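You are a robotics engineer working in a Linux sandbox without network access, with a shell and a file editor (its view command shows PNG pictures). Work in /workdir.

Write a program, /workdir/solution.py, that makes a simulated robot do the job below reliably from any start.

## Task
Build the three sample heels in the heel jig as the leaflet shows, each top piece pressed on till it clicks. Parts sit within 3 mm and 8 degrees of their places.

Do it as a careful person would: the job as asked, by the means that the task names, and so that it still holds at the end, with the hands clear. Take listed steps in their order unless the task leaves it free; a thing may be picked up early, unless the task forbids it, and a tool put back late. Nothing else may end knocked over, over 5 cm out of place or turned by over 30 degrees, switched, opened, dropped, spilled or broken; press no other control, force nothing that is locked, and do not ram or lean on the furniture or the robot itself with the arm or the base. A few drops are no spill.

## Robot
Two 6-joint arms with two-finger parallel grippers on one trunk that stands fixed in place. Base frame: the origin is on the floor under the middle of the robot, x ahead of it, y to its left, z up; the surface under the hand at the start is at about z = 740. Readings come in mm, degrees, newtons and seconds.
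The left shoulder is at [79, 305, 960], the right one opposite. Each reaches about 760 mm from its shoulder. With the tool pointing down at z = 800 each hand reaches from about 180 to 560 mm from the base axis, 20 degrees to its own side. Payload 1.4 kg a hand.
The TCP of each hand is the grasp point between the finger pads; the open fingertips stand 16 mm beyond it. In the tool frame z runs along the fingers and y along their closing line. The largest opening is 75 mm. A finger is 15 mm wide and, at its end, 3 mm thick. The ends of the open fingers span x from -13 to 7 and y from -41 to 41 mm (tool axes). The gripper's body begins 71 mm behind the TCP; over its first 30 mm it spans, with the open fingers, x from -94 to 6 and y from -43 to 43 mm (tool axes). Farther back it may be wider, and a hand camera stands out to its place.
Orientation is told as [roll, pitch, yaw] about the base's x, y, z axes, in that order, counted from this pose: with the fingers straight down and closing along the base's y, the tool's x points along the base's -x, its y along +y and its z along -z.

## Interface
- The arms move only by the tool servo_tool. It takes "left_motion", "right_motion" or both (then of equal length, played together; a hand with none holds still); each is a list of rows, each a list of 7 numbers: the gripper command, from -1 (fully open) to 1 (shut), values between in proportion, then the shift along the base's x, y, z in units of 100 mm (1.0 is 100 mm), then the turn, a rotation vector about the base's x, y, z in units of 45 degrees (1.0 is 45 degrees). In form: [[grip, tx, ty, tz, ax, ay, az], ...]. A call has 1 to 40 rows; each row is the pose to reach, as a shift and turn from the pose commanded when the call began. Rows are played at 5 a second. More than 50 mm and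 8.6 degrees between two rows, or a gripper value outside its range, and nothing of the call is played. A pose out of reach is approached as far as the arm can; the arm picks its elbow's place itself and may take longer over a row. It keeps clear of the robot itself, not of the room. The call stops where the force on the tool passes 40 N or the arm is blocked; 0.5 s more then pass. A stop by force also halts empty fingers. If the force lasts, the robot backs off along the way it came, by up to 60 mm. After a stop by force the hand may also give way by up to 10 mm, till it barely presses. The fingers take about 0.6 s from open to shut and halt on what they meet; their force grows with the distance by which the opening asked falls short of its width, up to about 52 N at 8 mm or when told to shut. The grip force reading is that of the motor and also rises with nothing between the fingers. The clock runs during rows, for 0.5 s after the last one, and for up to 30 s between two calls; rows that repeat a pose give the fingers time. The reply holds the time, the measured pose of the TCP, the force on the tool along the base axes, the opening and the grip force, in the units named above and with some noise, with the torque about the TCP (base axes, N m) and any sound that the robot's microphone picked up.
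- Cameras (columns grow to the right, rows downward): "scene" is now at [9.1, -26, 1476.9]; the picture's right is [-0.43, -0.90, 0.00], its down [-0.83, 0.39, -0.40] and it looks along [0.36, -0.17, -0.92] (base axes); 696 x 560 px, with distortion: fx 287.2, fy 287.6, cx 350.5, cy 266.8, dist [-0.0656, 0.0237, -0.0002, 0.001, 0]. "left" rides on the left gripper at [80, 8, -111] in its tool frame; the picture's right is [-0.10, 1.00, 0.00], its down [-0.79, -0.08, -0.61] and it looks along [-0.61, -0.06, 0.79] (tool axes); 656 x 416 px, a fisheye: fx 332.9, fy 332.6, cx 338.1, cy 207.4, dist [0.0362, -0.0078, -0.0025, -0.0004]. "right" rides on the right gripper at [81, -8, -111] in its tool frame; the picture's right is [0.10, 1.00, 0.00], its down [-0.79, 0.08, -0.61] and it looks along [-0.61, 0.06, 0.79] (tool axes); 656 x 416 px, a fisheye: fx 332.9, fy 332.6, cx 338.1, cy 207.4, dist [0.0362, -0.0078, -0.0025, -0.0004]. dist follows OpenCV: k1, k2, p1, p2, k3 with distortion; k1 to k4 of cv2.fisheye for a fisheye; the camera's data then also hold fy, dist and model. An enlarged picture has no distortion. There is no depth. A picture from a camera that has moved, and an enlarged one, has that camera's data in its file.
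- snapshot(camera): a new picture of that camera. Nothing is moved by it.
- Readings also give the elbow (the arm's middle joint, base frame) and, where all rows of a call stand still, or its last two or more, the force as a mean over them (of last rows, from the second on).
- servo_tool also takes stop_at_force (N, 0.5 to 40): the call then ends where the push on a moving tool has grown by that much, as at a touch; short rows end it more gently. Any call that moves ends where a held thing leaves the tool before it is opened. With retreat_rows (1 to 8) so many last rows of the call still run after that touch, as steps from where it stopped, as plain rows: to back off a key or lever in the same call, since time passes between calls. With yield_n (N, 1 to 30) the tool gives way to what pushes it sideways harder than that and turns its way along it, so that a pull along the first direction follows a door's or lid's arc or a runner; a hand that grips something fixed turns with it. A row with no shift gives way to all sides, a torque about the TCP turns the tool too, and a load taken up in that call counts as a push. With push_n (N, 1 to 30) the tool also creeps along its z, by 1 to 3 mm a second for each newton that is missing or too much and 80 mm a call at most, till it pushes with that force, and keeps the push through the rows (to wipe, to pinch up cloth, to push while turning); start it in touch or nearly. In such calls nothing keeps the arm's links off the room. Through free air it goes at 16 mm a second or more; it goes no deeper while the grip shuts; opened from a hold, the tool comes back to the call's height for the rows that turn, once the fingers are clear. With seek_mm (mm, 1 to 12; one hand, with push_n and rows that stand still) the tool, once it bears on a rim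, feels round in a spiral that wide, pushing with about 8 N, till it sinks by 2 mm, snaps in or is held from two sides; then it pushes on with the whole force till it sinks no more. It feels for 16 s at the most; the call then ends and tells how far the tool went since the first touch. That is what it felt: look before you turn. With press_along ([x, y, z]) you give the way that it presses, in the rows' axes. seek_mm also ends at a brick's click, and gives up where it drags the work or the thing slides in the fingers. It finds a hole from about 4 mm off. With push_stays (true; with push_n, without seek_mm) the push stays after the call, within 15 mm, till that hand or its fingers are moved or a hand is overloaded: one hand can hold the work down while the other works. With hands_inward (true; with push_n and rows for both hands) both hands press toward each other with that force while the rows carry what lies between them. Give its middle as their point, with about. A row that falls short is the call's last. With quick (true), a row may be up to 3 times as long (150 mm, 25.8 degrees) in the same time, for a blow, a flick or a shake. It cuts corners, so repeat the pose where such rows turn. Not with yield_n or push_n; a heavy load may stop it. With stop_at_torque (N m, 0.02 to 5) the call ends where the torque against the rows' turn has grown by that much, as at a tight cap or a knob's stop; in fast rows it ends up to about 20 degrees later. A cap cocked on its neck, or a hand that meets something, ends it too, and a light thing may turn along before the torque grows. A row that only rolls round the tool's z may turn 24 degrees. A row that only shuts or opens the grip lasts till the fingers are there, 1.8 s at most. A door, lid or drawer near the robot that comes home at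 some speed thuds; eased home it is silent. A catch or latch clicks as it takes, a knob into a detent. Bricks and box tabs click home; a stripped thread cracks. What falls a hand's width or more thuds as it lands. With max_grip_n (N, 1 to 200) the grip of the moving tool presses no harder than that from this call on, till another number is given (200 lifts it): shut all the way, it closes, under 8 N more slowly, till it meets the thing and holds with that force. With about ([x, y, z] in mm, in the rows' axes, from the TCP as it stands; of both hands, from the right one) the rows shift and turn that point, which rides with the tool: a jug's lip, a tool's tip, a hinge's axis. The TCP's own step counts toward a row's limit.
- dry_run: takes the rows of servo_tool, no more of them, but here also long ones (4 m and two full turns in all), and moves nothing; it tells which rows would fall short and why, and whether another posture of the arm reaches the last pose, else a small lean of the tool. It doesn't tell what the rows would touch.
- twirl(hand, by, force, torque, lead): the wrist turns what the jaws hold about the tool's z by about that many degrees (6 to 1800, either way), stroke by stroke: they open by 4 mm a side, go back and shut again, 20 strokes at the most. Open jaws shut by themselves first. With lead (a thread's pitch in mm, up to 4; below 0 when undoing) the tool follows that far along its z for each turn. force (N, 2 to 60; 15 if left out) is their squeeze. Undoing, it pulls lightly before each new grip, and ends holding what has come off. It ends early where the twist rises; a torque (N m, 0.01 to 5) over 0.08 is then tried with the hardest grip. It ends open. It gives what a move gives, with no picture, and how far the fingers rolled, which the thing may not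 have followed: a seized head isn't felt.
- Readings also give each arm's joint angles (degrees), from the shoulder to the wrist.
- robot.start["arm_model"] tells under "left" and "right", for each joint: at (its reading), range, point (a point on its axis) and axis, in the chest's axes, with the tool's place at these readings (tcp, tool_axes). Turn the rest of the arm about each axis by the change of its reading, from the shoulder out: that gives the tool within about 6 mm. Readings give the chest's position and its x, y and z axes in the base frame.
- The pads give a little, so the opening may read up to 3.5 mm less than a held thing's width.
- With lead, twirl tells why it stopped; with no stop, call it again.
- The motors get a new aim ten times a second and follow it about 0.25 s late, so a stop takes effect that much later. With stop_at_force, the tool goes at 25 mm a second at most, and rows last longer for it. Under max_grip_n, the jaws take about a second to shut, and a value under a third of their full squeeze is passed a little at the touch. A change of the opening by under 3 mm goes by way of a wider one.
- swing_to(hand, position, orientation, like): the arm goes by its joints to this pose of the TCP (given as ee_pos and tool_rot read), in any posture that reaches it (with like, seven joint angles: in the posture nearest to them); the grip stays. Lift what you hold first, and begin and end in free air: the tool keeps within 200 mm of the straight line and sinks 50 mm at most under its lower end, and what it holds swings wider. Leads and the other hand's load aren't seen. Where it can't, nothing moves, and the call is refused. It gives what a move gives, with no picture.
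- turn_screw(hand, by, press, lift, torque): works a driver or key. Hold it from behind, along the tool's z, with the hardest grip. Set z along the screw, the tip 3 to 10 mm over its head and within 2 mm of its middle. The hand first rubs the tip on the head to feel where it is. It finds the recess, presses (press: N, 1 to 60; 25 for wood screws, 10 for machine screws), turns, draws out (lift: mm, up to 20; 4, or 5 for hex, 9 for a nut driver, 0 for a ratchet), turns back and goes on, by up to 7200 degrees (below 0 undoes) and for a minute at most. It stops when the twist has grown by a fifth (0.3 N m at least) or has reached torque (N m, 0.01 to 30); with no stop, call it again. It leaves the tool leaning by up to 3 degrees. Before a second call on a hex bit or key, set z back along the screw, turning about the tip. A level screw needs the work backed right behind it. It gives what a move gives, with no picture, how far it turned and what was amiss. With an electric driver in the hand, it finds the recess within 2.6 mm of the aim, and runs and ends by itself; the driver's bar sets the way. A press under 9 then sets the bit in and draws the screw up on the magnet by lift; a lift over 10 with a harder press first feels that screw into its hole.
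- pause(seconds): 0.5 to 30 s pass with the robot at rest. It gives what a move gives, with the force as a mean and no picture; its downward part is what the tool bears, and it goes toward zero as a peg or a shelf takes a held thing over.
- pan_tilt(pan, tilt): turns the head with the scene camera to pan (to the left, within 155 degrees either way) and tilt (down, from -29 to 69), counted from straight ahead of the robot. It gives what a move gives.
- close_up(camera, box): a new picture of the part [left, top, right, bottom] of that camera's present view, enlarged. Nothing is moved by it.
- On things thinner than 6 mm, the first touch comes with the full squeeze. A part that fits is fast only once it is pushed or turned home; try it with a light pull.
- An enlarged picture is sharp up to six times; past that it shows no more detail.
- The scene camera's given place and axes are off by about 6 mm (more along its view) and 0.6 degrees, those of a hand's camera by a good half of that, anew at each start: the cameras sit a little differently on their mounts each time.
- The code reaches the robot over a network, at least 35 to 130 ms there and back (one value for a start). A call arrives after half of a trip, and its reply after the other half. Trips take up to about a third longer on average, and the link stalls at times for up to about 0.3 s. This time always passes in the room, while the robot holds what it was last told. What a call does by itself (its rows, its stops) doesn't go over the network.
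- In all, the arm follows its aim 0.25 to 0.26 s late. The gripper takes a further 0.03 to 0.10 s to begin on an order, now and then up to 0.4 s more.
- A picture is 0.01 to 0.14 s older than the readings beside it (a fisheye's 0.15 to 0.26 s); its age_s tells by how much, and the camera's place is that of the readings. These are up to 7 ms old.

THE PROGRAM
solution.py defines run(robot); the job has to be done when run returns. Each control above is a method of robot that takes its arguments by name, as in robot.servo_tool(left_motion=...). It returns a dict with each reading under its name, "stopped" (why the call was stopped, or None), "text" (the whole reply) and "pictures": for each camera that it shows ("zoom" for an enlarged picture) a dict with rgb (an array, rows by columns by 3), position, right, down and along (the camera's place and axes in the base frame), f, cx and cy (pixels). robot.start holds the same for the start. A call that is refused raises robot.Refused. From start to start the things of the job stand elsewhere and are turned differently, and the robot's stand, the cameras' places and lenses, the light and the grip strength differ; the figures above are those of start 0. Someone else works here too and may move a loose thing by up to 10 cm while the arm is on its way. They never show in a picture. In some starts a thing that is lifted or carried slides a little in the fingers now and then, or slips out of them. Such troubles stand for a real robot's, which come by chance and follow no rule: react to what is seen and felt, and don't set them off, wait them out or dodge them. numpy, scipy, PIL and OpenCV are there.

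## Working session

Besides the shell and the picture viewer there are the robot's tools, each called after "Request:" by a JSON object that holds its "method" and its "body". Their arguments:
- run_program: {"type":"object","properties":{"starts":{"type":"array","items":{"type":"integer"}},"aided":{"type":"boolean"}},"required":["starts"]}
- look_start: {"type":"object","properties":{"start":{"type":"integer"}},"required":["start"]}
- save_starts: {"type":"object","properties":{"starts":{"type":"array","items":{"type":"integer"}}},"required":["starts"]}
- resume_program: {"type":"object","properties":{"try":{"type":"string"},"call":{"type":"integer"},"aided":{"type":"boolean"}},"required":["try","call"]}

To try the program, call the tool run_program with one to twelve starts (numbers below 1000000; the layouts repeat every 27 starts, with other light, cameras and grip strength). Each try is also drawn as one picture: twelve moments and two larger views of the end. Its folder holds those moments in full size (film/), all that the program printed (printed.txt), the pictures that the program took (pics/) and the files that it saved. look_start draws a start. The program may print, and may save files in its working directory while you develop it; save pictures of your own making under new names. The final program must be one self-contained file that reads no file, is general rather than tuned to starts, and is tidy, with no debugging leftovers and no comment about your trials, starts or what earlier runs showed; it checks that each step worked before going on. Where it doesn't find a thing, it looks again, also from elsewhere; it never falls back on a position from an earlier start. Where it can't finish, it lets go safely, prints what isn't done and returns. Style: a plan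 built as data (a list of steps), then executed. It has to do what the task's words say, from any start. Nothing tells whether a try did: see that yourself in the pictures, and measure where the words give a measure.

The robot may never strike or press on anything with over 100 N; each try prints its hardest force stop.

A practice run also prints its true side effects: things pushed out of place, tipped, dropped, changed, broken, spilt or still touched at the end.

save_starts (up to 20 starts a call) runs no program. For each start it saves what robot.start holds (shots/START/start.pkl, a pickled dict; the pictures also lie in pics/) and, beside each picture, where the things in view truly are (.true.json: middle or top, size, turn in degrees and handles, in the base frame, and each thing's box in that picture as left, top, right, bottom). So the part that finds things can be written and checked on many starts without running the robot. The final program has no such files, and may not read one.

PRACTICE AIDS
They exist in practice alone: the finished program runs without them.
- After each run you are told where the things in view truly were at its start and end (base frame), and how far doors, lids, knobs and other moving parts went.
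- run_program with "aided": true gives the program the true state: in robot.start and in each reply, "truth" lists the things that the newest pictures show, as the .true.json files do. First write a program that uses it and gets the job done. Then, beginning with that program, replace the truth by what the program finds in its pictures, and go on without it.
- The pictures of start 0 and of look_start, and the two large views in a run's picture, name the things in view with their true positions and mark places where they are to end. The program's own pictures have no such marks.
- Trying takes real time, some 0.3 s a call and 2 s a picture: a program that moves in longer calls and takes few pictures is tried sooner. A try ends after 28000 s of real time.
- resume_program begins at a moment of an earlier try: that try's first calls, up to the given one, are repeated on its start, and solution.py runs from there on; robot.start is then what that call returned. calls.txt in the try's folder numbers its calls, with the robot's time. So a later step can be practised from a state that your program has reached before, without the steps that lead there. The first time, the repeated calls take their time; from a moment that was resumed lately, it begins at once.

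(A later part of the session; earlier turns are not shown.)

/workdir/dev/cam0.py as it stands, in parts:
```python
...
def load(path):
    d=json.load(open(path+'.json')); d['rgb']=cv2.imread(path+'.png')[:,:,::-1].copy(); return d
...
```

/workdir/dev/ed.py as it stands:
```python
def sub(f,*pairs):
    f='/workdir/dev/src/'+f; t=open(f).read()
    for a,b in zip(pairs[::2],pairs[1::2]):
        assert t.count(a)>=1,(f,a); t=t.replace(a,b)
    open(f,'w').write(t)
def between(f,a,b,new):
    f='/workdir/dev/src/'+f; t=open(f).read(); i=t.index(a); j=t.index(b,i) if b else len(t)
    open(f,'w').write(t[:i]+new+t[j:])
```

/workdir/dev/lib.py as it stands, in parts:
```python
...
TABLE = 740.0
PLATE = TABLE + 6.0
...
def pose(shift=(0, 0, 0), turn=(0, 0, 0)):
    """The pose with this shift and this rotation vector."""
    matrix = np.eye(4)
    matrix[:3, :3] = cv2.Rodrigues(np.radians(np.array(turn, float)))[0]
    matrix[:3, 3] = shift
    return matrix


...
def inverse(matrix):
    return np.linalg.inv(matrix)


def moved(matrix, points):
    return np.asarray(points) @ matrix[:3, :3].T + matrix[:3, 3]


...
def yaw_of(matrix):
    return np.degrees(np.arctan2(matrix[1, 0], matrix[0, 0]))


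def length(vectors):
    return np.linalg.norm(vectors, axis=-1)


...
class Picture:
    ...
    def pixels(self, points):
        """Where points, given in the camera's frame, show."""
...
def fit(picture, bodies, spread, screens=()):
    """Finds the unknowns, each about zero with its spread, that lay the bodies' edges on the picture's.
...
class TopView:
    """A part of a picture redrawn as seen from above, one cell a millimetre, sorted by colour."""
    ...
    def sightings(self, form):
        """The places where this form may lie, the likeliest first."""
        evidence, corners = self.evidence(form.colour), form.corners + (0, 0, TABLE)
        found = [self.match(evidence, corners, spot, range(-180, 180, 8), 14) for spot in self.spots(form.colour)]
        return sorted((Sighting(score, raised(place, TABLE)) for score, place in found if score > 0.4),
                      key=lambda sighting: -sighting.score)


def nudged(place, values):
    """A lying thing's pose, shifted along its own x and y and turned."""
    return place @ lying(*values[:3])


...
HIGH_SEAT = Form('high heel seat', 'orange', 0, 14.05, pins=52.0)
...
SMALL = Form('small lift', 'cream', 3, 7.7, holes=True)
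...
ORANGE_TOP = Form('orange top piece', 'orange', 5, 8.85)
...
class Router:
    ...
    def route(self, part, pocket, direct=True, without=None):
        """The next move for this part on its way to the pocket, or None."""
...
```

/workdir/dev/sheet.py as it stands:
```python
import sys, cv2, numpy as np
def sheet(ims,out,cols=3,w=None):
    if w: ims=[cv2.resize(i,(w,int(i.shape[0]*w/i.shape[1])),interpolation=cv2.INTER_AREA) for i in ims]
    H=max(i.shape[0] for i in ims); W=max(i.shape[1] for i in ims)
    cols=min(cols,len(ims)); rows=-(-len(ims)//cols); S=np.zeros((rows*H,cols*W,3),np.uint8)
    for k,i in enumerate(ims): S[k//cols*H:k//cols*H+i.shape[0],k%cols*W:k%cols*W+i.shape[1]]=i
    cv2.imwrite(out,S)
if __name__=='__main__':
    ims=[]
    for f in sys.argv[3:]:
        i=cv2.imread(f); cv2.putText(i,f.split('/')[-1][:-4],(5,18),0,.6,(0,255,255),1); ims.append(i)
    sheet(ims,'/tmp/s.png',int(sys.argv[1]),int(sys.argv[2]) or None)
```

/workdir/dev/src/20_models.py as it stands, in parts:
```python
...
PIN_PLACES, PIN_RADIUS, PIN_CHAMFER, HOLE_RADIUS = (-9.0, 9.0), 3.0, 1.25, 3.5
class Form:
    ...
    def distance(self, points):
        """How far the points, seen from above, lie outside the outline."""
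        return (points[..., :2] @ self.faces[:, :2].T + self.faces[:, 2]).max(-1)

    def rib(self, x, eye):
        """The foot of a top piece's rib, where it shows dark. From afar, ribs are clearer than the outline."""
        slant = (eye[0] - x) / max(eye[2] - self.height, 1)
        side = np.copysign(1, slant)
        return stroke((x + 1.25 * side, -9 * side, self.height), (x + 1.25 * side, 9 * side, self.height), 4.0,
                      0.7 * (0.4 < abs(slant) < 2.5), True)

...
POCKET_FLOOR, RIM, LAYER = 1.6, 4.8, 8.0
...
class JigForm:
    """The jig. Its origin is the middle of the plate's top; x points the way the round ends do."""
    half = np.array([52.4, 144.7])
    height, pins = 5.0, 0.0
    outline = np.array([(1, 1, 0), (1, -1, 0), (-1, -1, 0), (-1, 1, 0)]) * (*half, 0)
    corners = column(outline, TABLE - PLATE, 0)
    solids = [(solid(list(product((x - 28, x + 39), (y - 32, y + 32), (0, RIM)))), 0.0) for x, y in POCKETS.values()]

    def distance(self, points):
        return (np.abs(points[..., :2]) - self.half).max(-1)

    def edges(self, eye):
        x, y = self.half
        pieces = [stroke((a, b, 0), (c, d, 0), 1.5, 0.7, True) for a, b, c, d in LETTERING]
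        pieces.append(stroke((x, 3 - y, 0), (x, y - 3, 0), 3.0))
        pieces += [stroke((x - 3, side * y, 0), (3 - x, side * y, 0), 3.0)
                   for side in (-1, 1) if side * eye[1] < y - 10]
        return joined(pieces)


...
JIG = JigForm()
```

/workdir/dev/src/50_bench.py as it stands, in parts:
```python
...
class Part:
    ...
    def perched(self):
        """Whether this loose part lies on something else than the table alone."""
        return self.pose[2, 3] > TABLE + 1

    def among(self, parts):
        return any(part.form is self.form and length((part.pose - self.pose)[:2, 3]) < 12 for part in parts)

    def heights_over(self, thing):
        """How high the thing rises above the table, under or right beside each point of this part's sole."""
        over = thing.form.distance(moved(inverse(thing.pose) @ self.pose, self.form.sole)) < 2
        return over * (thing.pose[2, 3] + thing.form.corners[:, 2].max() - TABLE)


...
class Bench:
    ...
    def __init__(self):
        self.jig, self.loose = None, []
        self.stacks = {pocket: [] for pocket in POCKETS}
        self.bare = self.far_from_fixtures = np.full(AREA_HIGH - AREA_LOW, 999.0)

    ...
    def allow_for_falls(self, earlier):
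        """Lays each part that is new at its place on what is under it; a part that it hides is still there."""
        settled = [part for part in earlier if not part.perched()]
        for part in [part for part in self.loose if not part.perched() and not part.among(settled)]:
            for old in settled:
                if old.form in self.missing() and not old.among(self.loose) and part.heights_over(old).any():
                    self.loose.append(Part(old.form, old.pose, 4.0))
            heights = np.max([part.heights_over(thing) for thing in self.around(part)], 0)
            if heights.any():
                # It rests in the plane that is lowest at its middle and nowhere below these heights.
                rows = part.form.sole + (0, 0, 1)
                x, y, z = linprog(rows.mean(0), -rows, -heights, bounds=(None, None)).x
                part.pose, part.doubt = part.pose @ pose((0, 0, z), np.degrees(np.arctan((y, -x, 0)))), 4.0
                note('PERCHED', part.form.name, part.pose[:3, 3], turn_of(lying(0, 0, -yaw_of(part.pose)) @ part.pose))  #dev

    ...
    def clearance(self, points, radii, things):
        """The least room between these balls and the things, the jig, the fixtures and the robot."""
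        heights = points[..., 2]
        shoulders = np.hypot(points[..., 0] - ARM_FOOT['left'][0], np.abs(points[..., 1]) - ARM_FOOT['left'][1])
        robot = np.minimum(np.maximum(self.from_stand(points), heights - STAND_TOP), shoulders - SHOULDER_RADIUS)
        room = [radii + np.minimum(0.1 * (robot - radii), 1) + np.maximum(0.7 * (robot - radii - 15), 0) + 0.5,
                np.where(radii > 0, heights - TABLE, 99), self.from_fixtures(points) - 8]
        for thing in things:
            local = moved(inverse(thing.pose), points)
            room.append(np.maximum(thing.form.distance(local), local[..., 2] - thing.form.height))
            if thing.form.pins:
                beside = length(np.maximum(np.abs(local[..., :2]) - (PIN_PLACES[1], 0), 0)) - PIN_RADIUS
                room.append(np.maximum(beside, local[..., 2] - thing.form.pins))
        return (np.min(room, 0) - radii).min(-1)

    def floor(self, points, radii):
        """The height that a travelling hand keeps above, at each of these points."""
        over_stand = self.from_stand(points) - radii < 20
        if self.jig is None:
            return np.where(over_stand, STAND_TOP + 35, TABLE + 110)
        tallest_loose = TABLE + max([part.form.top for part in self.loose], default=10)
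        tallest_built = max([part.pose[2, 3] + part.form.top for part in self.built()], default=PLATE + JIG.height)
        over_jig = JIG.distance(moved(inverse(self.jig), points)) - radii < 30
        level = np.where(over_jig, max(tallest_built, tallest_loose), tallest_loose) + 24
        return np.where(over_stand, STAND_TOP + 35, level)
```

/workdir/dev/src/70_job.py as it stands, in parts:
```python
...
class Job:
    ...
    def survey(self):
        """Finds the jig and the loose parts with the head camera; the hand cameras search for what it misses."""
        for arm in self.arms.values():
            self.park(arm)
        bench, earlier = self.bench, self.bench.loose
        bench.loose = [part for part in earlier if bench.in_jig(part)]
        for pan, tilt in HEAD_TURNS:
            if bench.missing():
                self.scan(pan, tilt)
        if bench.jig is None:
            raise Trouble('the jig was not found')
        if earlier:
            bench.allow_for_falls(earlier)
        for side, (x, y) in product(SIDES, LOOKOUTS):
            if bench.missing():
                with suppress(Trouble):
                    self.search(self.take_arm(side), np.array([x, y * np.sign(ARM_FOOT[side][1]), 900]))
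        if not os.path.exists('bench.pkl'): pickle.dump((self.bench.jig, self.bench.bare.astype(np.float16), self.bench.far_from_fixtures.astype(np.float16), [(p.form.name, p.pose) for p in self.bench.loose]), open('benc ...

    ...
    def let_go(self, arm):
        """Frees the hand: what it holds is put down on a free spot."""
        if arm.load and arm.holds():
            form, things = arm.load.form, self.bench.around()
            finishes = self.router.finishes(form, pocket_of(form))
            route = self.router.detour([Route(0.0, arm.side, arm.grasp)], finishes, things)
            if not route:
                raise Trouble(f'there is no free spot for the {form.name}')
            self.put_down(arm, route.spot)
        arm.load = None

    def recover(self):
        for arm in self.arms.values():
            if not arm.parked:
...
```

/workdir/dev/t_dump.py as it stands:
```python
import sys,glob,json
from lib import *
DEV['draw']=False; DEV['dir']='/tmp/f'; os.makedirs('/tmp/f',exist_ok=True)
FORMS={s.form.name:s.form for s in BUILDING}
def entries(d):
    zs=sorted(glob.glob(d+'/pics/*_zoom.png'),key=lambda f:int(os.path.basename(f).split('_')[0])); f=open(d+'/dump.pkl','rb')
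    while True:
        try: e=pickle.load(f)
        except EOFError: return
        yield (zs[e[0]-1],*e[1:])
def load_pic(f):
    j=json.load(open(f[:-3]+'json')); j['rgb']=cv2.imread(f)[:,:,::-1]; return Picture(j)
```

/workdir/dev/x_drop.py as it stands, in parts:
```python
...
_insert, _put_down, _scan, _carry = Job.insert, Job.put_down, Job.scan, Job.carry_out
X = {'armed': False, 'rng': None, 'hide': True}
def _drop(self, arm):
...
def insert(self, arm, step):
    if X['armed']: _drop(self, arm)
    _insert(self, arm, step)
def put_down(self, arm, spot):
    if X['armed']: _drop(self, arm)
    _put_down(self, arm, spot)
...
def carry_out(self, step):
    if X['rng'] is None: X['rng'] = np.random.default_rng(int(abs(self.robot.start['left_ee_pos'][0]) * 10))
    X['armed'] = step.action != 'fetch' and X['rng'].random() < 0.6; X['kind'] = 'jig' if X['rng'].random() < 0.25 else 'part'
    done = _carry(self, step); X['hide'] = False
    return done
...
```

View /tmp/s.png

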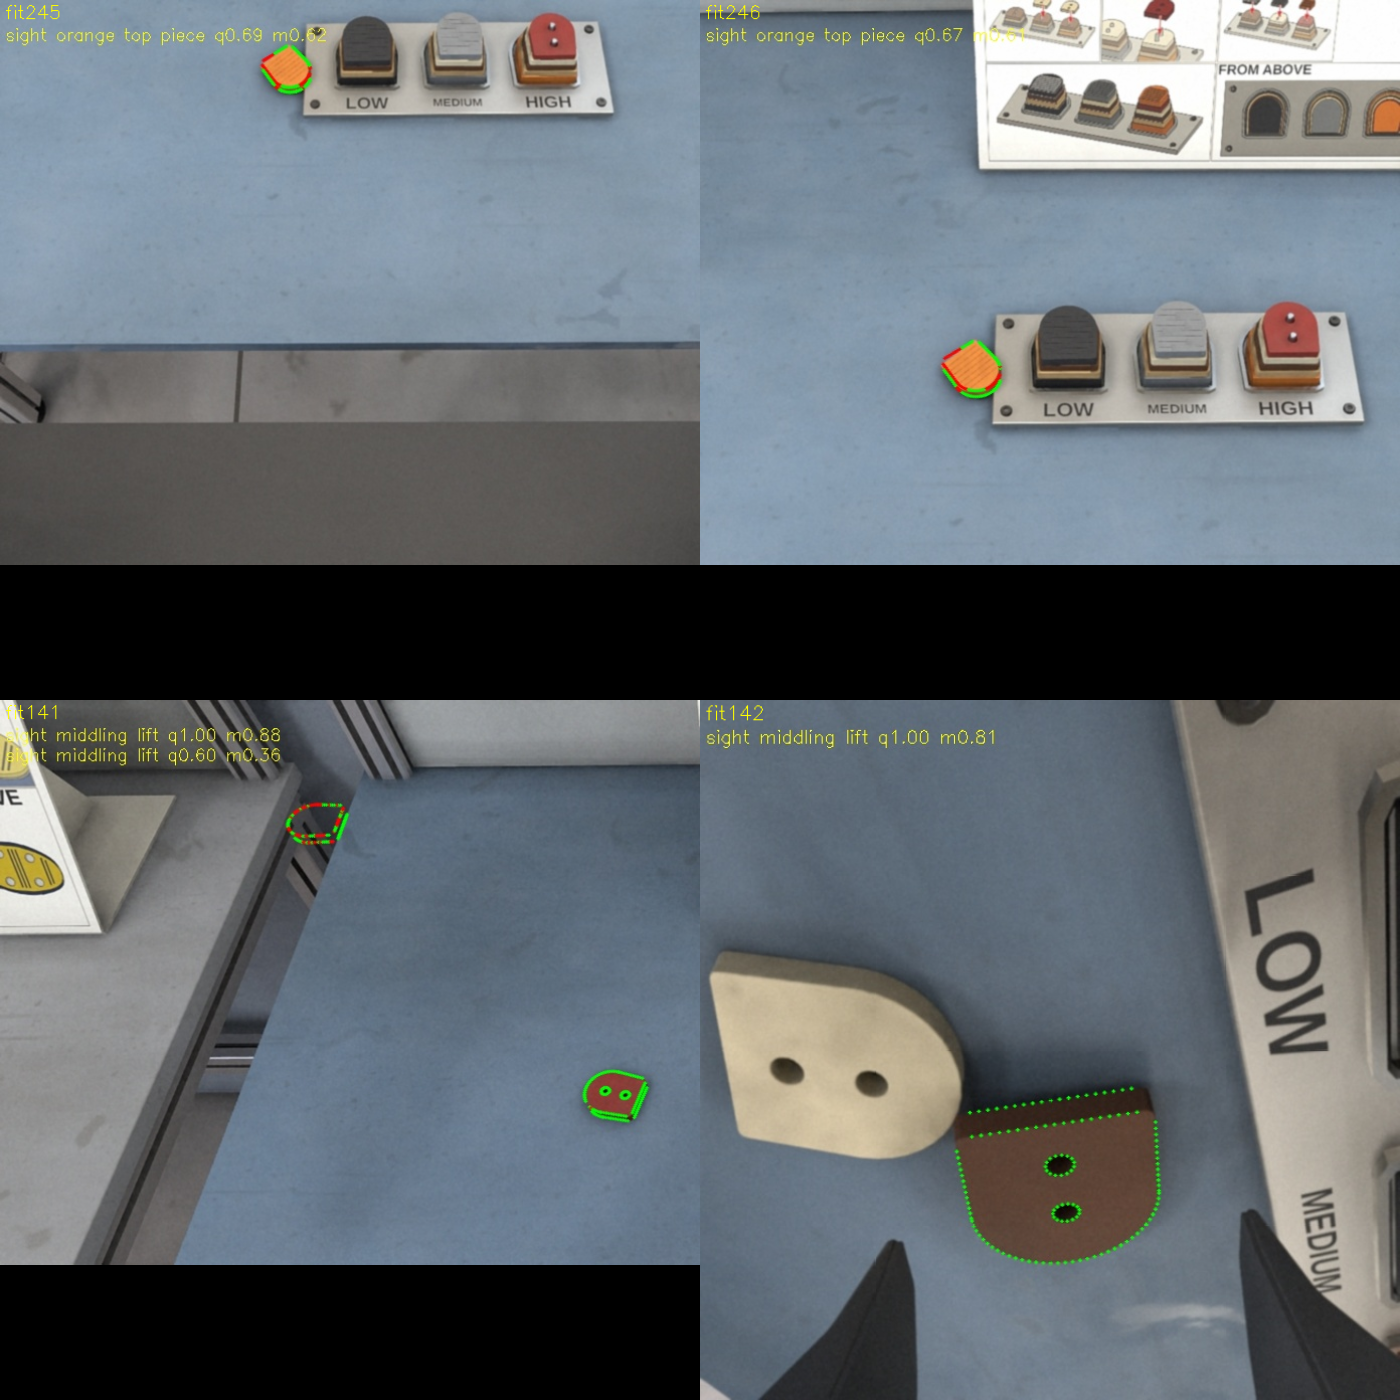

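```bash
cd /workdir/dev; cat > /tmp/e2.py <<'E'
import sys; sys.path.insert(0,'/workdir/dev')
from ed import *
sub('20_models.py','''    def rib(self, x, eye):''','''    def room(self, points):
        """How far the points are from the body and its pins."""
        beside = length(np.maximum(np.abs(points[..., :2]) - (PIN_PLACES[1], 0), 0)) - PIN_RADIUS
        return np.minimum(np.maximum(self.distance(points), points[..., 2] - self.height),
                          np.maximum(beside, points[..., 2] - self.top))

    def rib(self, x, eye):''',
'''        return (np.abs(points[..., :2]) - self.half).max(-1)
''','''        return (np.abs(points[..., :2]) - self.half).max(-1)

    def room(self, points):
        """How far the points are from the plate and the pockets' rims."""
        beside = (np.abs(points[..., :2] - (7.7, 0)) - (33.5, 117)).max(-1)
        return np.minimum(np.maximum(self.distance(points), points[..., 2]), np.maximum(beside, points[..., 2] - RIM))
''','''    height, pins = 5.0, 0.0
''','''    height = 0.0
''')
between('50_bench.py','''        for thing in things:
            local = moved(inverse(thing.pose), points)''','''        return (np.min(room, 0) - radii)''','''        room += [thing.form.room(moved(inverse(thing.pose), points)) for thing in things]
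''')
sub('50_bench.py','default=PLATE + JIG.height)','default=PLATE + RIM)',
"thing.form.corners[:, 2].max() - TABLE","thing.form.height - TABLE",
"self.jig, self.loose = None, []","self.jig, self.loose, self.fallen = None, [], set()",
'"""Lays each part that is new at its place on what is under it; a part that it hides is still there."""',
'"""Lays each part that has fallen on what is under it; a part that it now hides is still there."""',
"        for part in [part for part in self.loose if not part.perched() and not part.among(settled)]:\n",
"""        for part in list(self.loose):
            if part.form not in self.fallen or part.perched() or part.among(settled):
                continue
""")
sub('70_job.py','''        if earlier:
            bench.allow_for_falls(earlier)
''','''        bench.allow_for_falls(earlier)
''','''            self.put_down(arm, route.spot)
        arm.load = None
''','''            self.put_down(arm, route.spot)
        elif arm.load:
            self.bench.fallen.add(arm.load.form)
            arm.load = None
''')
E
python3 /tmp/e2.py; grep -n "\.pins\|JIG.height" src/*.py | cut -c1-150; sed -i "s/X\['rng'\].random() < 0.25/X['rng'].random() < 0.35/; s/'hide': True/'hide': False/" x_drop.py; python3 build.py x_drop.py
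```

```text
src/20_models.py:55:        self.name, self.colour, self.height, self.pins, self.holes = name, colour, height, pins, holes
src/20_models.py:103:        upper_weights = np.where(ahead < 0, 1.0, facing * (0.2 if self.pins else 0.6))
src/20_models.py:105:        if not self.pins and not self.holes and 160 < length(eye) < 350:
src/20_models.py:110:            elif self.pins:
src/20_models.py:113:                    pieces.append(stroke(foot + (0, 0, self.height + 1), foot + (0, 0, self.pins - 2)))
src/20_models.py:115:                pieces.append(arc((x, 0, self.pins), PIN_RADIUS - PIN_CHAMFER, towards + np.array([150, 180, 210])))
src/60_routes.py:26:    hand[:3, 3] = -moved(hand, PAD)[0], (between.max() + between.min()) / 2, (8.4 if form.pins else 1.3) - lowest
src/60_routes.py:36:    tip = (ahead.min() + 8, 0, form.height + 2) if form.pins else (ahead.max() + 9, 0, 5)
src/70_job.py:223:        arm.wipe(TIP, 3 if part.form.pins else 2, way)
src/70_job.py:332:        entry = stack[0].form.pins + (stack[0].pose - self.bench.place_for(pocket))[2, 3] if stack else RIM
1773 lines
```

Request:
{"method": "run_program", "body": {"starts": [9,23,25,12]}}

```text
start 9: the program ran to its end; ended at 1428 s after 777 calls; force stops 0; side effects: none; picture: runs/036_start9/film.png
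truly, at the start (base frame, mm): low heel seat middle [421.0, 108.0, 758.0], turned -168.0 degrees; large lift middle [719.0, 187.0, 744.0], turned -68.0 degrees; middling lift middle [332.0, 303.0, 744.0], turned -19.0 degrees; medium heel seat middle [346.0, -107.0, 762.0], turned -140.0 degrees; large lift middle [643.0, -89.0, 744.0], turned 79.0 degrees; middling lift middle [329.0, 208.0, 744.0], turned 127.0 degrees; small lift middle [618.0, 276.0, 744.0], turned 152.0 degrees; high heel seat middle [531.0, -606.0, 766.0], turned -165.0 degrees; large lift middle [330.0, 119.0, 744.0], turned -115.0 degrees; middling lift middle [462.0, -512.0, 744.0], turned -79.0 degrees; small lift middle [570.0, -475.0, 744.0], turned 131.0 degrees; tiny lift middle [597.0, 364.0, 744.0], turned -89.0 degrees; top piece middle [472.0, -346.0, 744.0], turned -20.0 degrees; top piece middle [629.0, -270.0, 744.0], turned 130.0 degrees; top piece middle [545.0, 170.0, 744.0], turned -112.0 degrees
truly, at the end (base frame, mm): low heel seat middle [524.0, -4.0, 766.0], turned -89.0 degrees; large lift middle [523.0, -176.0, 767.0], turned -91.0 degrees; middling lift middle [522.0, -5.0, 775.0], turned -90.0 degrees; medium heel seat middle [523.0, -90.0, 770.0], turned -90.0 degrees; large lift middle [523.0, -5.0, 767.0], turned -90.0 degrees; middling lift middle [521.0, -176.0, 775.0], turned -91.0 degrees; small lift middle [521.0, -175.0, 783.0], turned -91.0 degrees; high heel seat middle [523.0, -175.0, 774.0], turned -91.0 degrees; large lift middle [523.0, -89.0, 767.0], turned -90.0 degrees; middling lift middle [521.0, -89.0, 775.0], turned -90.0 degrees; small lift middle [521.0, -89.0, 783.0], turned -90.0 degrees; tiny lift middle [520.0, -175.0, 791.0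], turned -91.0 degrees; top piece middle [521.0, -4.0, 784.0], turned -89.0 degrees; top piece middle [494.0, 44.0, 758.0], turned -104.0 degrees; top piece middle [545.0, 170.0, 744.0], turned -112.0 degrees
Trouble: dropped on purpose.
Trouble: dropped on purpose.
Trouble: dropped on purpose.
Trouble: dropped on purpose.
Trouble: dropped on purpose.
Trouble: dropped on purpose.
Trouble: dropped on purpose.
Trouble: the grey top piece was not found.
Trouble: the grey top piece was not found.
Trouble: the grey top piece was not found.
Trouble: the grey top piece was not found.
Not done: the grey top piece of the MEDIUM heel.
Not done: the orange top piece of the HIGH heel.

start 23: the program ran to its end; ended at 556 s after 308 calls; force stops 0; side effects: none; picture: runs/036_start23/film.png
truly, at the start (base frame, mm): low heel seat middle [310.0, 167.0, 758.0], turned -25.0 degrees; large lift middle [602.0, 409.0, 744.0], turned -114.0 degrees; middling lift middle [320.0, 437.0, 744.0], turned 99.0 degrees; medium heel seat middle [366.0, -232.0, 762.0], turned 91.0 degrees; large lift middle [459.0, -232.0, 744.0], turned -146.0 degrees; middling lift middle [265.0, 73.0, 744.0], turned -140.0 degrees; small lift middle [524.0, 176.0, 744.0], turned -10.0 degrees; high heel seat middle [487.0, -347.0, 766.0], turned 18.0 degrees; large lift middle [214.0, -124.0, 744.0], turned -35.0 degrees; middling lift middle [270.0, -23.0, 744.0], turned -154.0 degrees; small lift middle [259.0, -303.0, 744.0], turned 27.0 degrees; tiny lift middle [524.0, -86.0, 744.0], turned -94.0 degrees; top piece middle [257.0, -211.0, 744.0], turned -64.0 degrees; top piece middle [377.0, -511.0, 744.0], turned -7.0 degrees; top piece middle [286.0, 253.0, 744.0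], turned 55.0 degrees; leaflet middle [720.0, -7.0, 873.0], turned -96.0 degrees
truly, at the end (base frame, mm): low heel seat middle [424.0, 96.0, 766.0], turned -90.0 degrees; large lift middle [602.0, 409.0, 744.0], turned -114.0 degrees; middling lift middle [320.0, 437.0, 744.0], turned 99.0 degrees; medium heel seat middle [423.0, 10.0, 770.0], turned -90.0 degrees; large lift middle [459.0, -232.0, 744.0], turned -146.0 degrees; middling lift middle [265.0, 73.0, 744.0], turned -140.0 degrees; small lift middle [524.0, 176.0, 744.0], turned -10.0 degrees; high heel seat middle [353.0, -17.0, 773.0], turned -137.0 degrees; large lift middle [214.0, -124.0, 744.0], turned -35.0 degrees; middling lift middle [270.0, -23.0, 744.0], turned -154.0 degrees; small lift middle [259.0, -303.0, 744.0], turned 27.0 degrees; tiny lift middle [352.0, -380.0, 744.0], turned -135.0 degrees; top piece middle [257.0, -211.0, 744.0], turned -64.0 degrees; top piece middle [377.0, -511.0, 744.0], turned -7.0 degrees; top piece middle [286.0, 253.0, 744.0], turned 55.0 degrees
Trouble: dropped on purpose.
Trouble: dropped on purpose.
Trouble: the high heel seat was not found.
Trouble: the high heel seat was not found.
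Trouble: the high heel seat was not found.
Trouble: the high heel seat was not found.
Not done: the high heel seat of the HIGH heel.
Not done: the large lift of the LOW heel.
Not done: the large lift of the MEDIUM heel.
Not done: the large lift of the HIGH heel.
Not done: the middling lift of the LOW heel.
Not done: the middling lift of the MEDIUM heel.
Not done: the middling lift of the HIGH heel.
Not done: the small lift of the MEDIUM heel.
Not done: the small lift of the HIGH heel.
Not done: the tiny lift of the HIGH heel.
Not done: the black top piece of the LOW heel.
Not done: the grey top piece of the MEDIUM heel.
Not done: the orange top piece of the HIGH heel.

start 25: the program ran to its end; ended at 415 s after 205 calls; force stops 0; side effects: none; picture: runs/036_start25/film.png
truly, at the start (base frame, mm): low heel seat middle [405.0, 412.0, 758.0], turned -84.0 degrees; large lift middle [229.0, 11.0, 744.0], turned 119.0 degrees; middling lift middle [224.0, 164.0, 744.0], turned -35.0 degrees; medium heel seat middle [625.0, -406.0, 762.0], turned -107.0 degrees; large lift middle [314.0, -413.0, 744.0], turned -39.0 degrees; middling lift middle [665.0, 249.0, 744.0], turned -44.0 degrees; small lift middle [382.0, 112.0, 744.0], turned -151.0 degrees; high heel seat middle [263.0, -105.0, 766.0], turned -104.0 degrees; large lift middle [235.0, -201.0, 744.0], turned 128.0 degrees; middling lift middle [481.0, -472.0, 744.0], turned -61.0 degrees; small lift middle [217.0, -393.0, 744.0], turned 68.0 degrees; tiny lift middle [557.0, -67.0, 744.0], turned 118.0 degrees; top piece middle [400.0, -322.0, 744.0], turned -175.0 degrees; top piece middle [574.0, -154.0, 744.0], turned 8.0 degrees; top piece middle [536.0, 161.0, 744.0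], turned 19.0 degrees
truly, at the end (base frame, mm): low heel seat middle [423.0, -6.0, 766.0], turned -90.0 degrees; large lift middle [229.0, 11.0, 744.0], turned 119.0 degrees; middling lift middle [224.0, 164.0, 744.0], turned -35.0 degrees; medium heel seat middle [201.0, -424.0, 768.0], turned -52.0 degrees; large lift middle [314.0, -413.0, 744.0], turned -39.0 degrees; middling lift middle [665.0, 249.0, 744.0], turned -44.0 degrees; small lift middle [382.0, 112.0, 744.0], turned -151.0 degrees; high heel seat middle [263.0, -105.0, 766.0], turned -104.0 degrees; large lift middle [235.0, -201.0, 744.0], turned 128.0 degrees; middling lift middle [481.0, -472.0, 744.0], turned -61.0 degrees; small lift middle [217.0, -393.0, 744.0], turned 67.0 degrees; tiny lift middle [515.0, -325.0, 744.0], turned -1.0 degrees; top piece middle [400.0, -322.0, 744.0], turned -175.0 degrees; top piece middle [338.0, -536.0, 744.0], turned -46.0 degrees; top piece middle [536.0, 161.0, 744.0], turned 19.0 degrees
Trouble: dropped on purpose.
Trouble: the right arm fell short of a pose.
Trouble: the right arm fell short of a pose.
Trouble: dropped on purpose.
Trouble: the medium heel seat was not found.
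Trouble: the medium heel seat was not found.
Not done: the medium heel seat of the MEDIUM heel.
Not done: the high heel seat of the HIGH heel.
Not done: the large lift of the LOW heel.
Not done: the large lift of the MEDIUM heel.
Not done: the large lift of the HIGH heel.
Not done: the middling lift of the LOW heel.
Not done: the middling lift of the MEDIUM heel.
Not done: the middling lift of the HIGH heel.
Not done: the small lift of the MEDIUM heel.
Not done: the small lift of the HIGH heel.
Not done: the tiny lift of the HIGH heel.
Not done: the black top piece of the LOW heel.
Not done: the grey top piece of the MEDIUM heel.
Not done: the orange top piece of the HIGH heel.

start 12: the program ran to its end; ended at 1008 s after 522 calls; force stops 0; side effects: none; picture: runs/036_start12/film.png
truly, at the start (base frame, mm): low heel seat middle [494.0, 139.0, 758.0], turned 38.0 degrees; large lift middle [293.0, -11.0, 744.0], turned -136.0 degrees; middling lift middle [378.0, 143.0, 744.0], turned -23.0 degrees; medium heel seat middle [532.0, -151.0, 762.0], turned 94.0 degrees; large lift middle [236.0, -311.0, 744.0], turned 146.0 degrees; middling lift middle [216.0, 197.0, 744.0], turned 135.0 degrees; small lift middle [360.0, 310.0, 744.0], turned 145.0 degrees; high heel seat middle [259.0, -117.0, 766.0], turned 133.0 degrees; large lift middle [207.0, 109.0, 744.0], turned -79.0 degrees; middling lift middle [620.0, -484.0, 744.0], turned -60.0 degrees; small lift middle [382.0, -280.0, 744.0], turned 80.0 degrees; tiny lift middle [386.0, 224.0, 744.0], turned -126.0 degrees; top piece middle [588.0, -224.0, 744.0], turned 79.0 degrees; top piece middle [440.0, -396.0, 744.0], turned 171.0 degrees; top piece middle [518.0, 297.0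, 744.0], turned 122.0 degrees
truly, at the end (base frame, mm): low heel seat middle [424.0, -5.0, 766.0], turned -91.0 degrees; large lift middle [423.0, -5.0, 767.0], turned -91.0 degrees; middling lift middle [422.0, -5.0, 775.0], turned -90.0 degrees; medium heel seat middle [424.0, -90.0, 770.0], turned -91.0 degrees; large lift middle [423.0, -90.0, 767.0], turned -90.0 degrees; middling lift middle [421.0, -175.0, 775.0], turned -89.0 degrees; small lift middle [512.0, 326.0, 751.0], turned -2.0 degrees; high heel seat middle [423.0, -175.0, 774.0], turned -90.0 degrees; large lift middle [422.0, -175.0, 767.0], turned -90.0 degrees; middling lift middle [422.0, -90.0, 775.0], turned 90.0 degrees; small lift middle [421.0, -90.0, 783.0], turned -90.0 degrees; tiny lift middle [386.0, 224.0, 744.0], turned -126.0 degrees; top piece middle [588.0, -224.0, 744.0], turned 79.0 degrees; top piece middle [440.0, -396.0, 744.0], turned 171.0 degrees; top piece middle [518.0, 297.0, 744.0], turned 122.0 degrees
Trouble: the left arm fell short of a pose.
Trouble: the left arm fell short of a pose.
Trouble: dropped on purpose.
Trouble: dropped on purpose.
Trouble: dropped on purpose.
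Trouble: dropped on purpose.
Trouble: the small lift is not where it was.
Trouble: the small lift is not where it was.
Trouble: the small lift is not where it was.
Trouble: the small lift is not where it was.
Not done: the small lift of the HIGH heel.
Not done: the tiny lift of the HIGH heel.
Not done: the black top piece of the LOW heel.
Not done: the grey top piece of the MEDIUM heel.
Not done: the orange top piece of the HIGH heel.
```

```bash
cd /workdir/dev; for s in 9 23 25 12; do echo == $s; grep -E "@@|PERCH|!!" ../runs/036_start$s/notes.txt | grep -v "on purpose" | cut -c1-120 | tail -11; done; grep -B4 "fell short" ../runs/036_start{25,12}/notes.txt | cut -c12-230; grep -E "sight small" ../runs/036_start12/notes.txt | tail -4 | cut -c1-150
cat > t_last.py <<'E'
import sys,glob,json,os
from t_dump import *
from sheet import sheet
ims=[]
for a in sys.argv[1:]:
    d,x,y=a.split(','); P=np.array([float(x),float(y),750.]); got=0
    for f in sorted(glob.glob('../runs/'+d+'/pics/*_zoom.png'),key=lambda f:-int(os.path.basename(f).split('_')[0])):
        p=load_pic(f)
        if p.pose[2,3]<1300: continue
        u=p.pixels(moved(inverse(p.pose),P[None]))[0].astype(int)
        if (u>60).all() and (u<p.size-60).all():
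            im=cv2.imread(f)[max(u[1]-80,0):u[1]+80,max(u[0]-80,0):u[0]+80]; ims.append(cv2.resize(im,(400,400),interpolation=cv2.INTER_CUBIC)); break
cv2.imwrite('/tmp/s.png',np.hstack(ims))
E
python3 t_last.py 036_start9,494,44 036_start23,353,-17 036_start25,201,-424 036_start12,512,326
```

```text
== 9
[116] @@ DROP middling lift on small lift r=42 [ 526.46 -483.57] -30.72
[122] PERCHED middling lift [ 525.84 -467.18  744.21] [ -0.   -10.56  -0.  ]
[132] @@ DROP middling lift on orange top piece r=36 [504.04 179.87] -104.48
[137] PERCHED middling lift [499.56 178.93 745.39] [12.63 -0.65  0.07]
[169] @@ DROP tiny lift on orange top piece r=14 [524.98 172.06] -9.38
[173] PERCHED tiny lift [527.77 172.44 748.85] [0. 0. 0.]
[193] @@ DROP grey top piece on jig [482.56  59.08] -132.69
[195] !! TROUBLE the grey top piece was not found
[197] !! TROUBLE the grey top piece was not found
[199] !! TROUBLE the grey top piece was not found
[201] !! TROUBLE the grey top piece was not found
== 23
[14] @@ DROP low heel seat on middling lift r=30 [292.65 455.97] 106.98
[20] PERCHED low heel seat [290.72 459.06 746.93] [-7.34  8.88  0.57]
[37] @@ DROP high heel seat on jig [352.96   2.99] -50.60
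[48] !! TROUBLE the high heel seat was not found
[58] !! TROUBLE the high heel seat was not found
[68] !! TROUBLE the high heel seat was not found
[78] !! TROUBLE the high heel seat was not found
== 25
[17] @@ DROP low heel seat on small lift r=36 [348.64  98.22] -71.89
[23] PERCHED low heel seat [350.43  85.12 744.81] [ 8.83  2.27 -0.18]
[32] !! TROUBLE the right arm fell short of a pose
[32] !! TROUBLE the right arm fell short of a pose
[32] @@ DROP medium heel seat on small lift r=20 [ 240.08 -418.02] 32.52
[44] !! TROUBLE the medium heel seat was not found
[56] !! TROUBLE the medium heel seat was not found
== 12
[111] @@ DROP small lift on grey top piece r=35 [ 441.44 -356.07] 179.60
[117] PERCHED small lift [ 440.41 -355.2   745.38] [13.59 -0.73  0.09]
[129] @@ DROP small lift on orange top piece r=23 [512.45 329.14] 86.97
[137] PERCHED small lift [530.05 344.19 746.56] [12.32  7.45 -0.8 ]
[138] !! TROUBLE the small lift is not where it was
[144] PERCHED small lift [529.81 343.93 745.33] [13.3  -0.03  0.  ]
[145] !! TROUBLE the small lift is not where it was
[153] PERCHED small lift [529.8  343.92 745.33] [13.3  -0.03  0.  ]
[154] !! TROUBLE the small lift is not where it was
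[162] PERCHED small lift [529.7  343.79 746.56] [12.32  7.45 -0.8 ]
[163] !! TROUBLE the small lift is not where it was
_start25/notes.txt-[32]   grip 0 200 54.70 52.70
_start25/notes.txt-[32]   TEXT ["right hand out of reach, approached as far as the arm can: row 2 (row 2: the arm would meet the robot's body; short by 18.0 mm and 0.0 degrees)"] None
_start25/notes.txt-[32]   move [-0.91 -1.15  0.73] [-0.02 -0.07  0.15] F [2.  1.4 0.3] sur [ 0.16  0.31 -0.21 -0.02  0.02  0.3 ] dq [-76.85 -30.43  34.04   6.81  28.6  -63.09]
_start25/notes.txt-[32]   TEXT ["right hand out of reach, approached as far as the arm can: row 24 (row 24: the arm would meet the robot's body; short by 5.0 mm and 0.0 degrees)"] None
_start25/notes.txt:[32] !! TROUBLE the right arm fell short of a pose
_start25/notes.txt-[32]   TEXT ["right hand out of reach, approached as far as the arm can: row 22 (row 22: the arm would meet the robot's body; short by 9.0 mm and 0.0 degrees)"] None
_start25/notes.txt-[32]   move [0.29 0.05 0.53] [-0.12 -0.07 -0.56] F [2.2 0.7 1.1] sur [ 0.   -0.    0.13 -0.1   0.13 -0.59] dq [-67.38 -17.99   0.43  46.65   2.68   2.61]
_start25/notes.txt-[32]   TEXT ["right hand out of reach, approached as far as the arm can: row 22 (row 22: the arm would meet the robot's body; short by 10.0 mm and 0.0 degrees)"] None
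_start25/notes.txt:[32] !! TROUBLE the right arm fell short of a pose

_start12/notes.txt-[40]   grip 0 200 51.00 57.30
_start12/notes.txt-[40]   TEXT ["left hand out of reach, approached as far as the arm can: row 32 (row 32: the arm would meet the robot's body; short by 14.0 mm and 0.0 degrees)"] None
_start12/notes.txt-[40]   move [-2.97  0.31 -3.41] [0.2  0.71 0.14] F [-3.3  0.7 -1.8] sur [ 0.04 -0.15 -0.69  0.08 -0.18  0.17] dq [ 40.75  29.14 -44.77  15.6    9.51 -90.11]
_start12/notes.txt-[40]   TEXT ["left hand out of reach, approached as far as the arm can: row 27 (row 27: the arm would meet the robot's body; short by 11.0 mm and 0.0 degrees)"] None
_start12/notes.txt:[40] !! TROUBLE the left arm fell short of a pose
_start12/notes.txt-[40]   TEXT ["left hand out of reach, approached as far as the arm can: row 18 (row 18: the arm would meet the robot's body; short by 10.0 mm and 0.0 degrees)"] None
_start12/notes.txt-[40]   move [-0.54  0.11 -3.21] [-0.11  0.58 -0.17] F [-2.7  0.2 -1.7] sur [-0.07 -0.54 -0.16  0.12  0.14 -0.23] dq [ 57.49   8.51 -28.18  24.77   8.19 -62.09]
_start12/notes.txt-[40]   TEXT ["left hand out of reach, approached as far as the arm can: row 34 (row 34: the arm would meet the robot's body; short by 14.0 mm and 0.0 degrees)"] None
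_start12/notes.txt:[40] !! TROUBLE the left arm fell short of a pose
[154] sight small lift 0.00 [ 14.64 -22.13  17.65   1.93   4.78  -0.39   0.     0.     0.84] 0.52 0.41
[154] sight small lift 5.33 [  4.08   4.25 -10.92  -0.66   0.38  -0.75  -2.91   2.29   1.47] 0.47 0.35
[163] sight small lift 0.00 [ 10.   -21.59  14.88   2.53   4.05  -0.32   0.     0.     0.53] 0.49 0.39
[163] sight small lift 6.56 [ 6.94 -5.22 11.87  1.01  0.17  0.52  3.74  1.77 -1.25] 0.53 0.38
```

View /tmp/s.png

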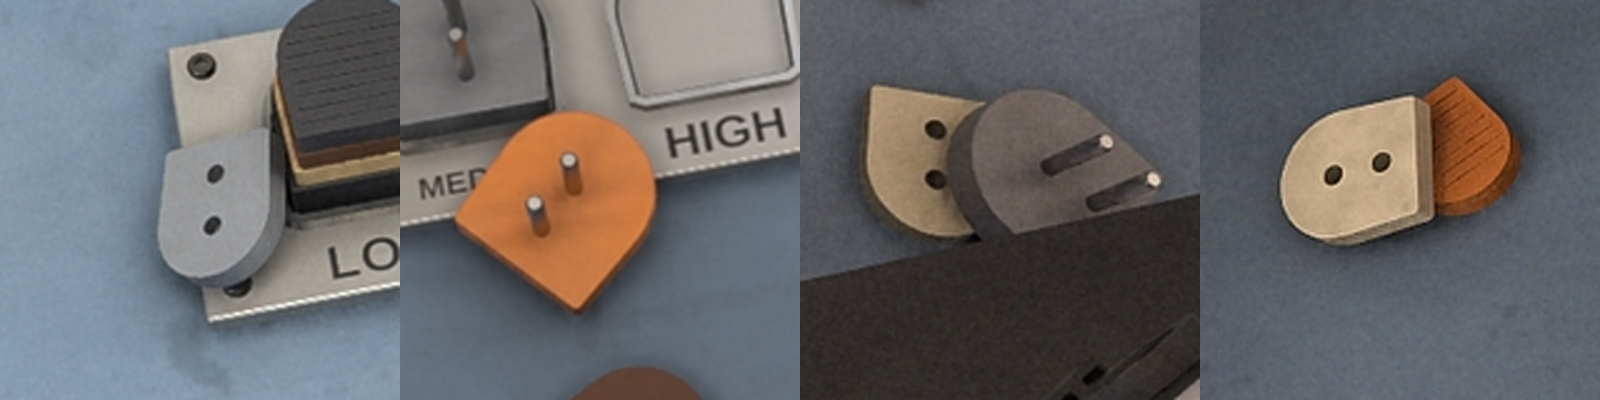

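```bash
cd /workdir/dev; grep -E "part (small|orange)" ../runs/036_start12/notes.txt | tail -4; cat > t_stray2.py <<'E'
import sys,glob
from t_dump import *
def refined2(picture, form, place, tilt):
    camera = inverse(picture.pose)
    found = fit(picture, lambda x: [(form, camera @ nudged(place, x) @ pose((0, 0, x[3]), (*x[4:], 0)))], (4, 4, 6, 2+tilt/4, tilt, tilt))
    return found
for d,x,y,form in (('036_start12',512,326,SMALL),('036_start23',353,-17,HIGH_SEAT),('033_start22',477,445,HIGH_SEAT),('035_start9',510,70,ORANGE_TOP)):
    P=np.array([x,y,750.]); got=0; print(d)
    for f in sorted(glob.glob('../runs/'+d+'/pics/*_zoom.png'),key=lambda f:-int(os.path.basename(f).split('_')[0])):
        p=load_pic(f)
        if p.pose[2,3]<1300: continue
        u=p.pixels(moved(inverse(p.pose),P[None]))[0].astype(int)
        if (u>40).all() and (u<p.size-40).all():
            v=TopView(p,P[:2].astype(int)-190,P[:2].astype(int)+190)
            for sc,S in v.sightings(form):
                if length(S[:2,3]-P[:2])<50:
                    print('  ',f[-12:],'%.2f'%sc,S[:2,3],round(yaw_of(S)),*['| q%.2f %s'%(r.quality,r.values.round(1)) for r in (refined2(p,form,S,t) for t in (.5,8))])
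            got+=1
            if got==4: break
E
python3 t_stray2.py
```

```text
[144] part orange top piece [527.24 311.04] 26.97 0.39
[151] part small lift [529.8  343.92] 175.11 0.47
[160] part small lift [529.7  343.79] 175.69 0.45
[162] part orange top piece [532.85 312.39] -148.99 0.43
036_start12
   563_zoom.png 0.76 [533. 345.] -180 | q0.60 [-0.7  1.  -4.7  0.8 -0.1  0. ] | q0.58 [ 0.   1.5 -4.4  1.8 -0.9 -0.3]
   554_zoom.png 0.76 [525. 343.] -180 | q0.63 [-1.2  0.6 -4.8  0.8 -0.1 -0.1] | q0.64 [ 0.2  1.1 -3.3  2.5 -2.6 -1.9]
   551_zoom.png 0.75 [525. 344.] -180 | q0.66 [-1.3 -0.8  2.5 -0.7  0.  -0.2] | q0.66 [-1.5 -1.1  3.  -1.6  4.9 -2. ]
   545_zoom.png 0.76 [529. 345.] -180 | q0.62 [-0.7  1.2 -4.4  0.7 -0.1 -0. ] | q0.60 [ 0.3  1.7 -3.3  2.  -1.6 -1.3]
036_start23
   312_zoom.png 0.69 [352.  -2.] -44 | q0.65 [ 2.9  3.8 -5.1 -3.4 -0.2  0.1] | q0.86 [ 2.2  3.2 -4.2 -2.1  8.7 -7.2]
   303_zoom.png 0.69 [347.  -2.] -44 | q0.61 [ 3.6  2.8 -5.2 -3.2 -0.1  0.1] | q0.91 [ 2.   2.3 -3.9 -0.7  8.2 -7. ]
   294_zoom.png 0.69 [350.  -2.] -44 | q0.65 [ 2.6  3.  -5.1 -3.1 -0.2  0.1] | q0.92 [ 1.3  2.2 -3.9 -0.8  8.4 -7.2]
   261_zoom.png 0.69 [352.  -2.] -44 | q0.64 [ 2.8  3.7 -5.1 -3.3 -0.2  0. ] | q0.85 [ 2.1  3.2 -4.3 -2.2  8.7 -7.2]
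033_start22
   252_zoom.png 0.71 [478. 451.] -12 | q0.67 [-0.   1.4 -3.6  0.9 -0.3 -0.9] | q0.98 [-2.2 -2.9 -5.2  4.7  8.8 -6.5]
   249_zoom.png 0.71 [478. 451.] -12 | q0.67 [ 0.2  2.  -4.2  0.7 -0.3 -0.7] | q0.98 [-1.3 -1.8 -5.2  3.3  8.9 -6.7]
   243_zoom.png 0.71 [479. 450.] -20 | q0.71 [ 0.2  3.8  3.7 -0.6 -0.6  0.1] | q1.00 [-1.8 -2.8  2.6  4.   9.  -6.7]
   240_zoom.png 0.70 [479. 450.] -12 | q0.73 [ 0.9  4.  -4.8 -0.6 -0.5 -0. ] | q0.90 [-0.4 -0.1 -5.9  0.9  9.5 -7.2]
035_start9
   830_zoom.png 0.74 [506.  64.] -140 | q0.68 [-0.3  1.3 -2.6 -0.9  0.1 -0.2] | q0.97 [ 1.   1.7 -2.1 -0.1  9.3 -6.4]
   827_zoom.png 0.73 [506.  64.] -140 | q0.70 [-0.4  1.4 -2.2 -0.9  0.1 -0.2] | q0.96 [ 0.7  1.8 -2.  -0.3  9.1 -6.3]
   821_zoom.png 0.74 [506.  64.] -140 | q0.68 [-0.4  1.3 -2.9 -0.9  0.1 -0.2] | q0.96 [ 0.9  1.7 -2.  -0.2  9.2 -6.4]
   818_zoom.png 0.72 [506.  64.] -140 | q0.69 [-0.5  1.4 -2.3 -0.9  0.1 -0.2] | q0.96 [ 0.7  1.8 -2.  -0.3  8.9 -6.3]
```

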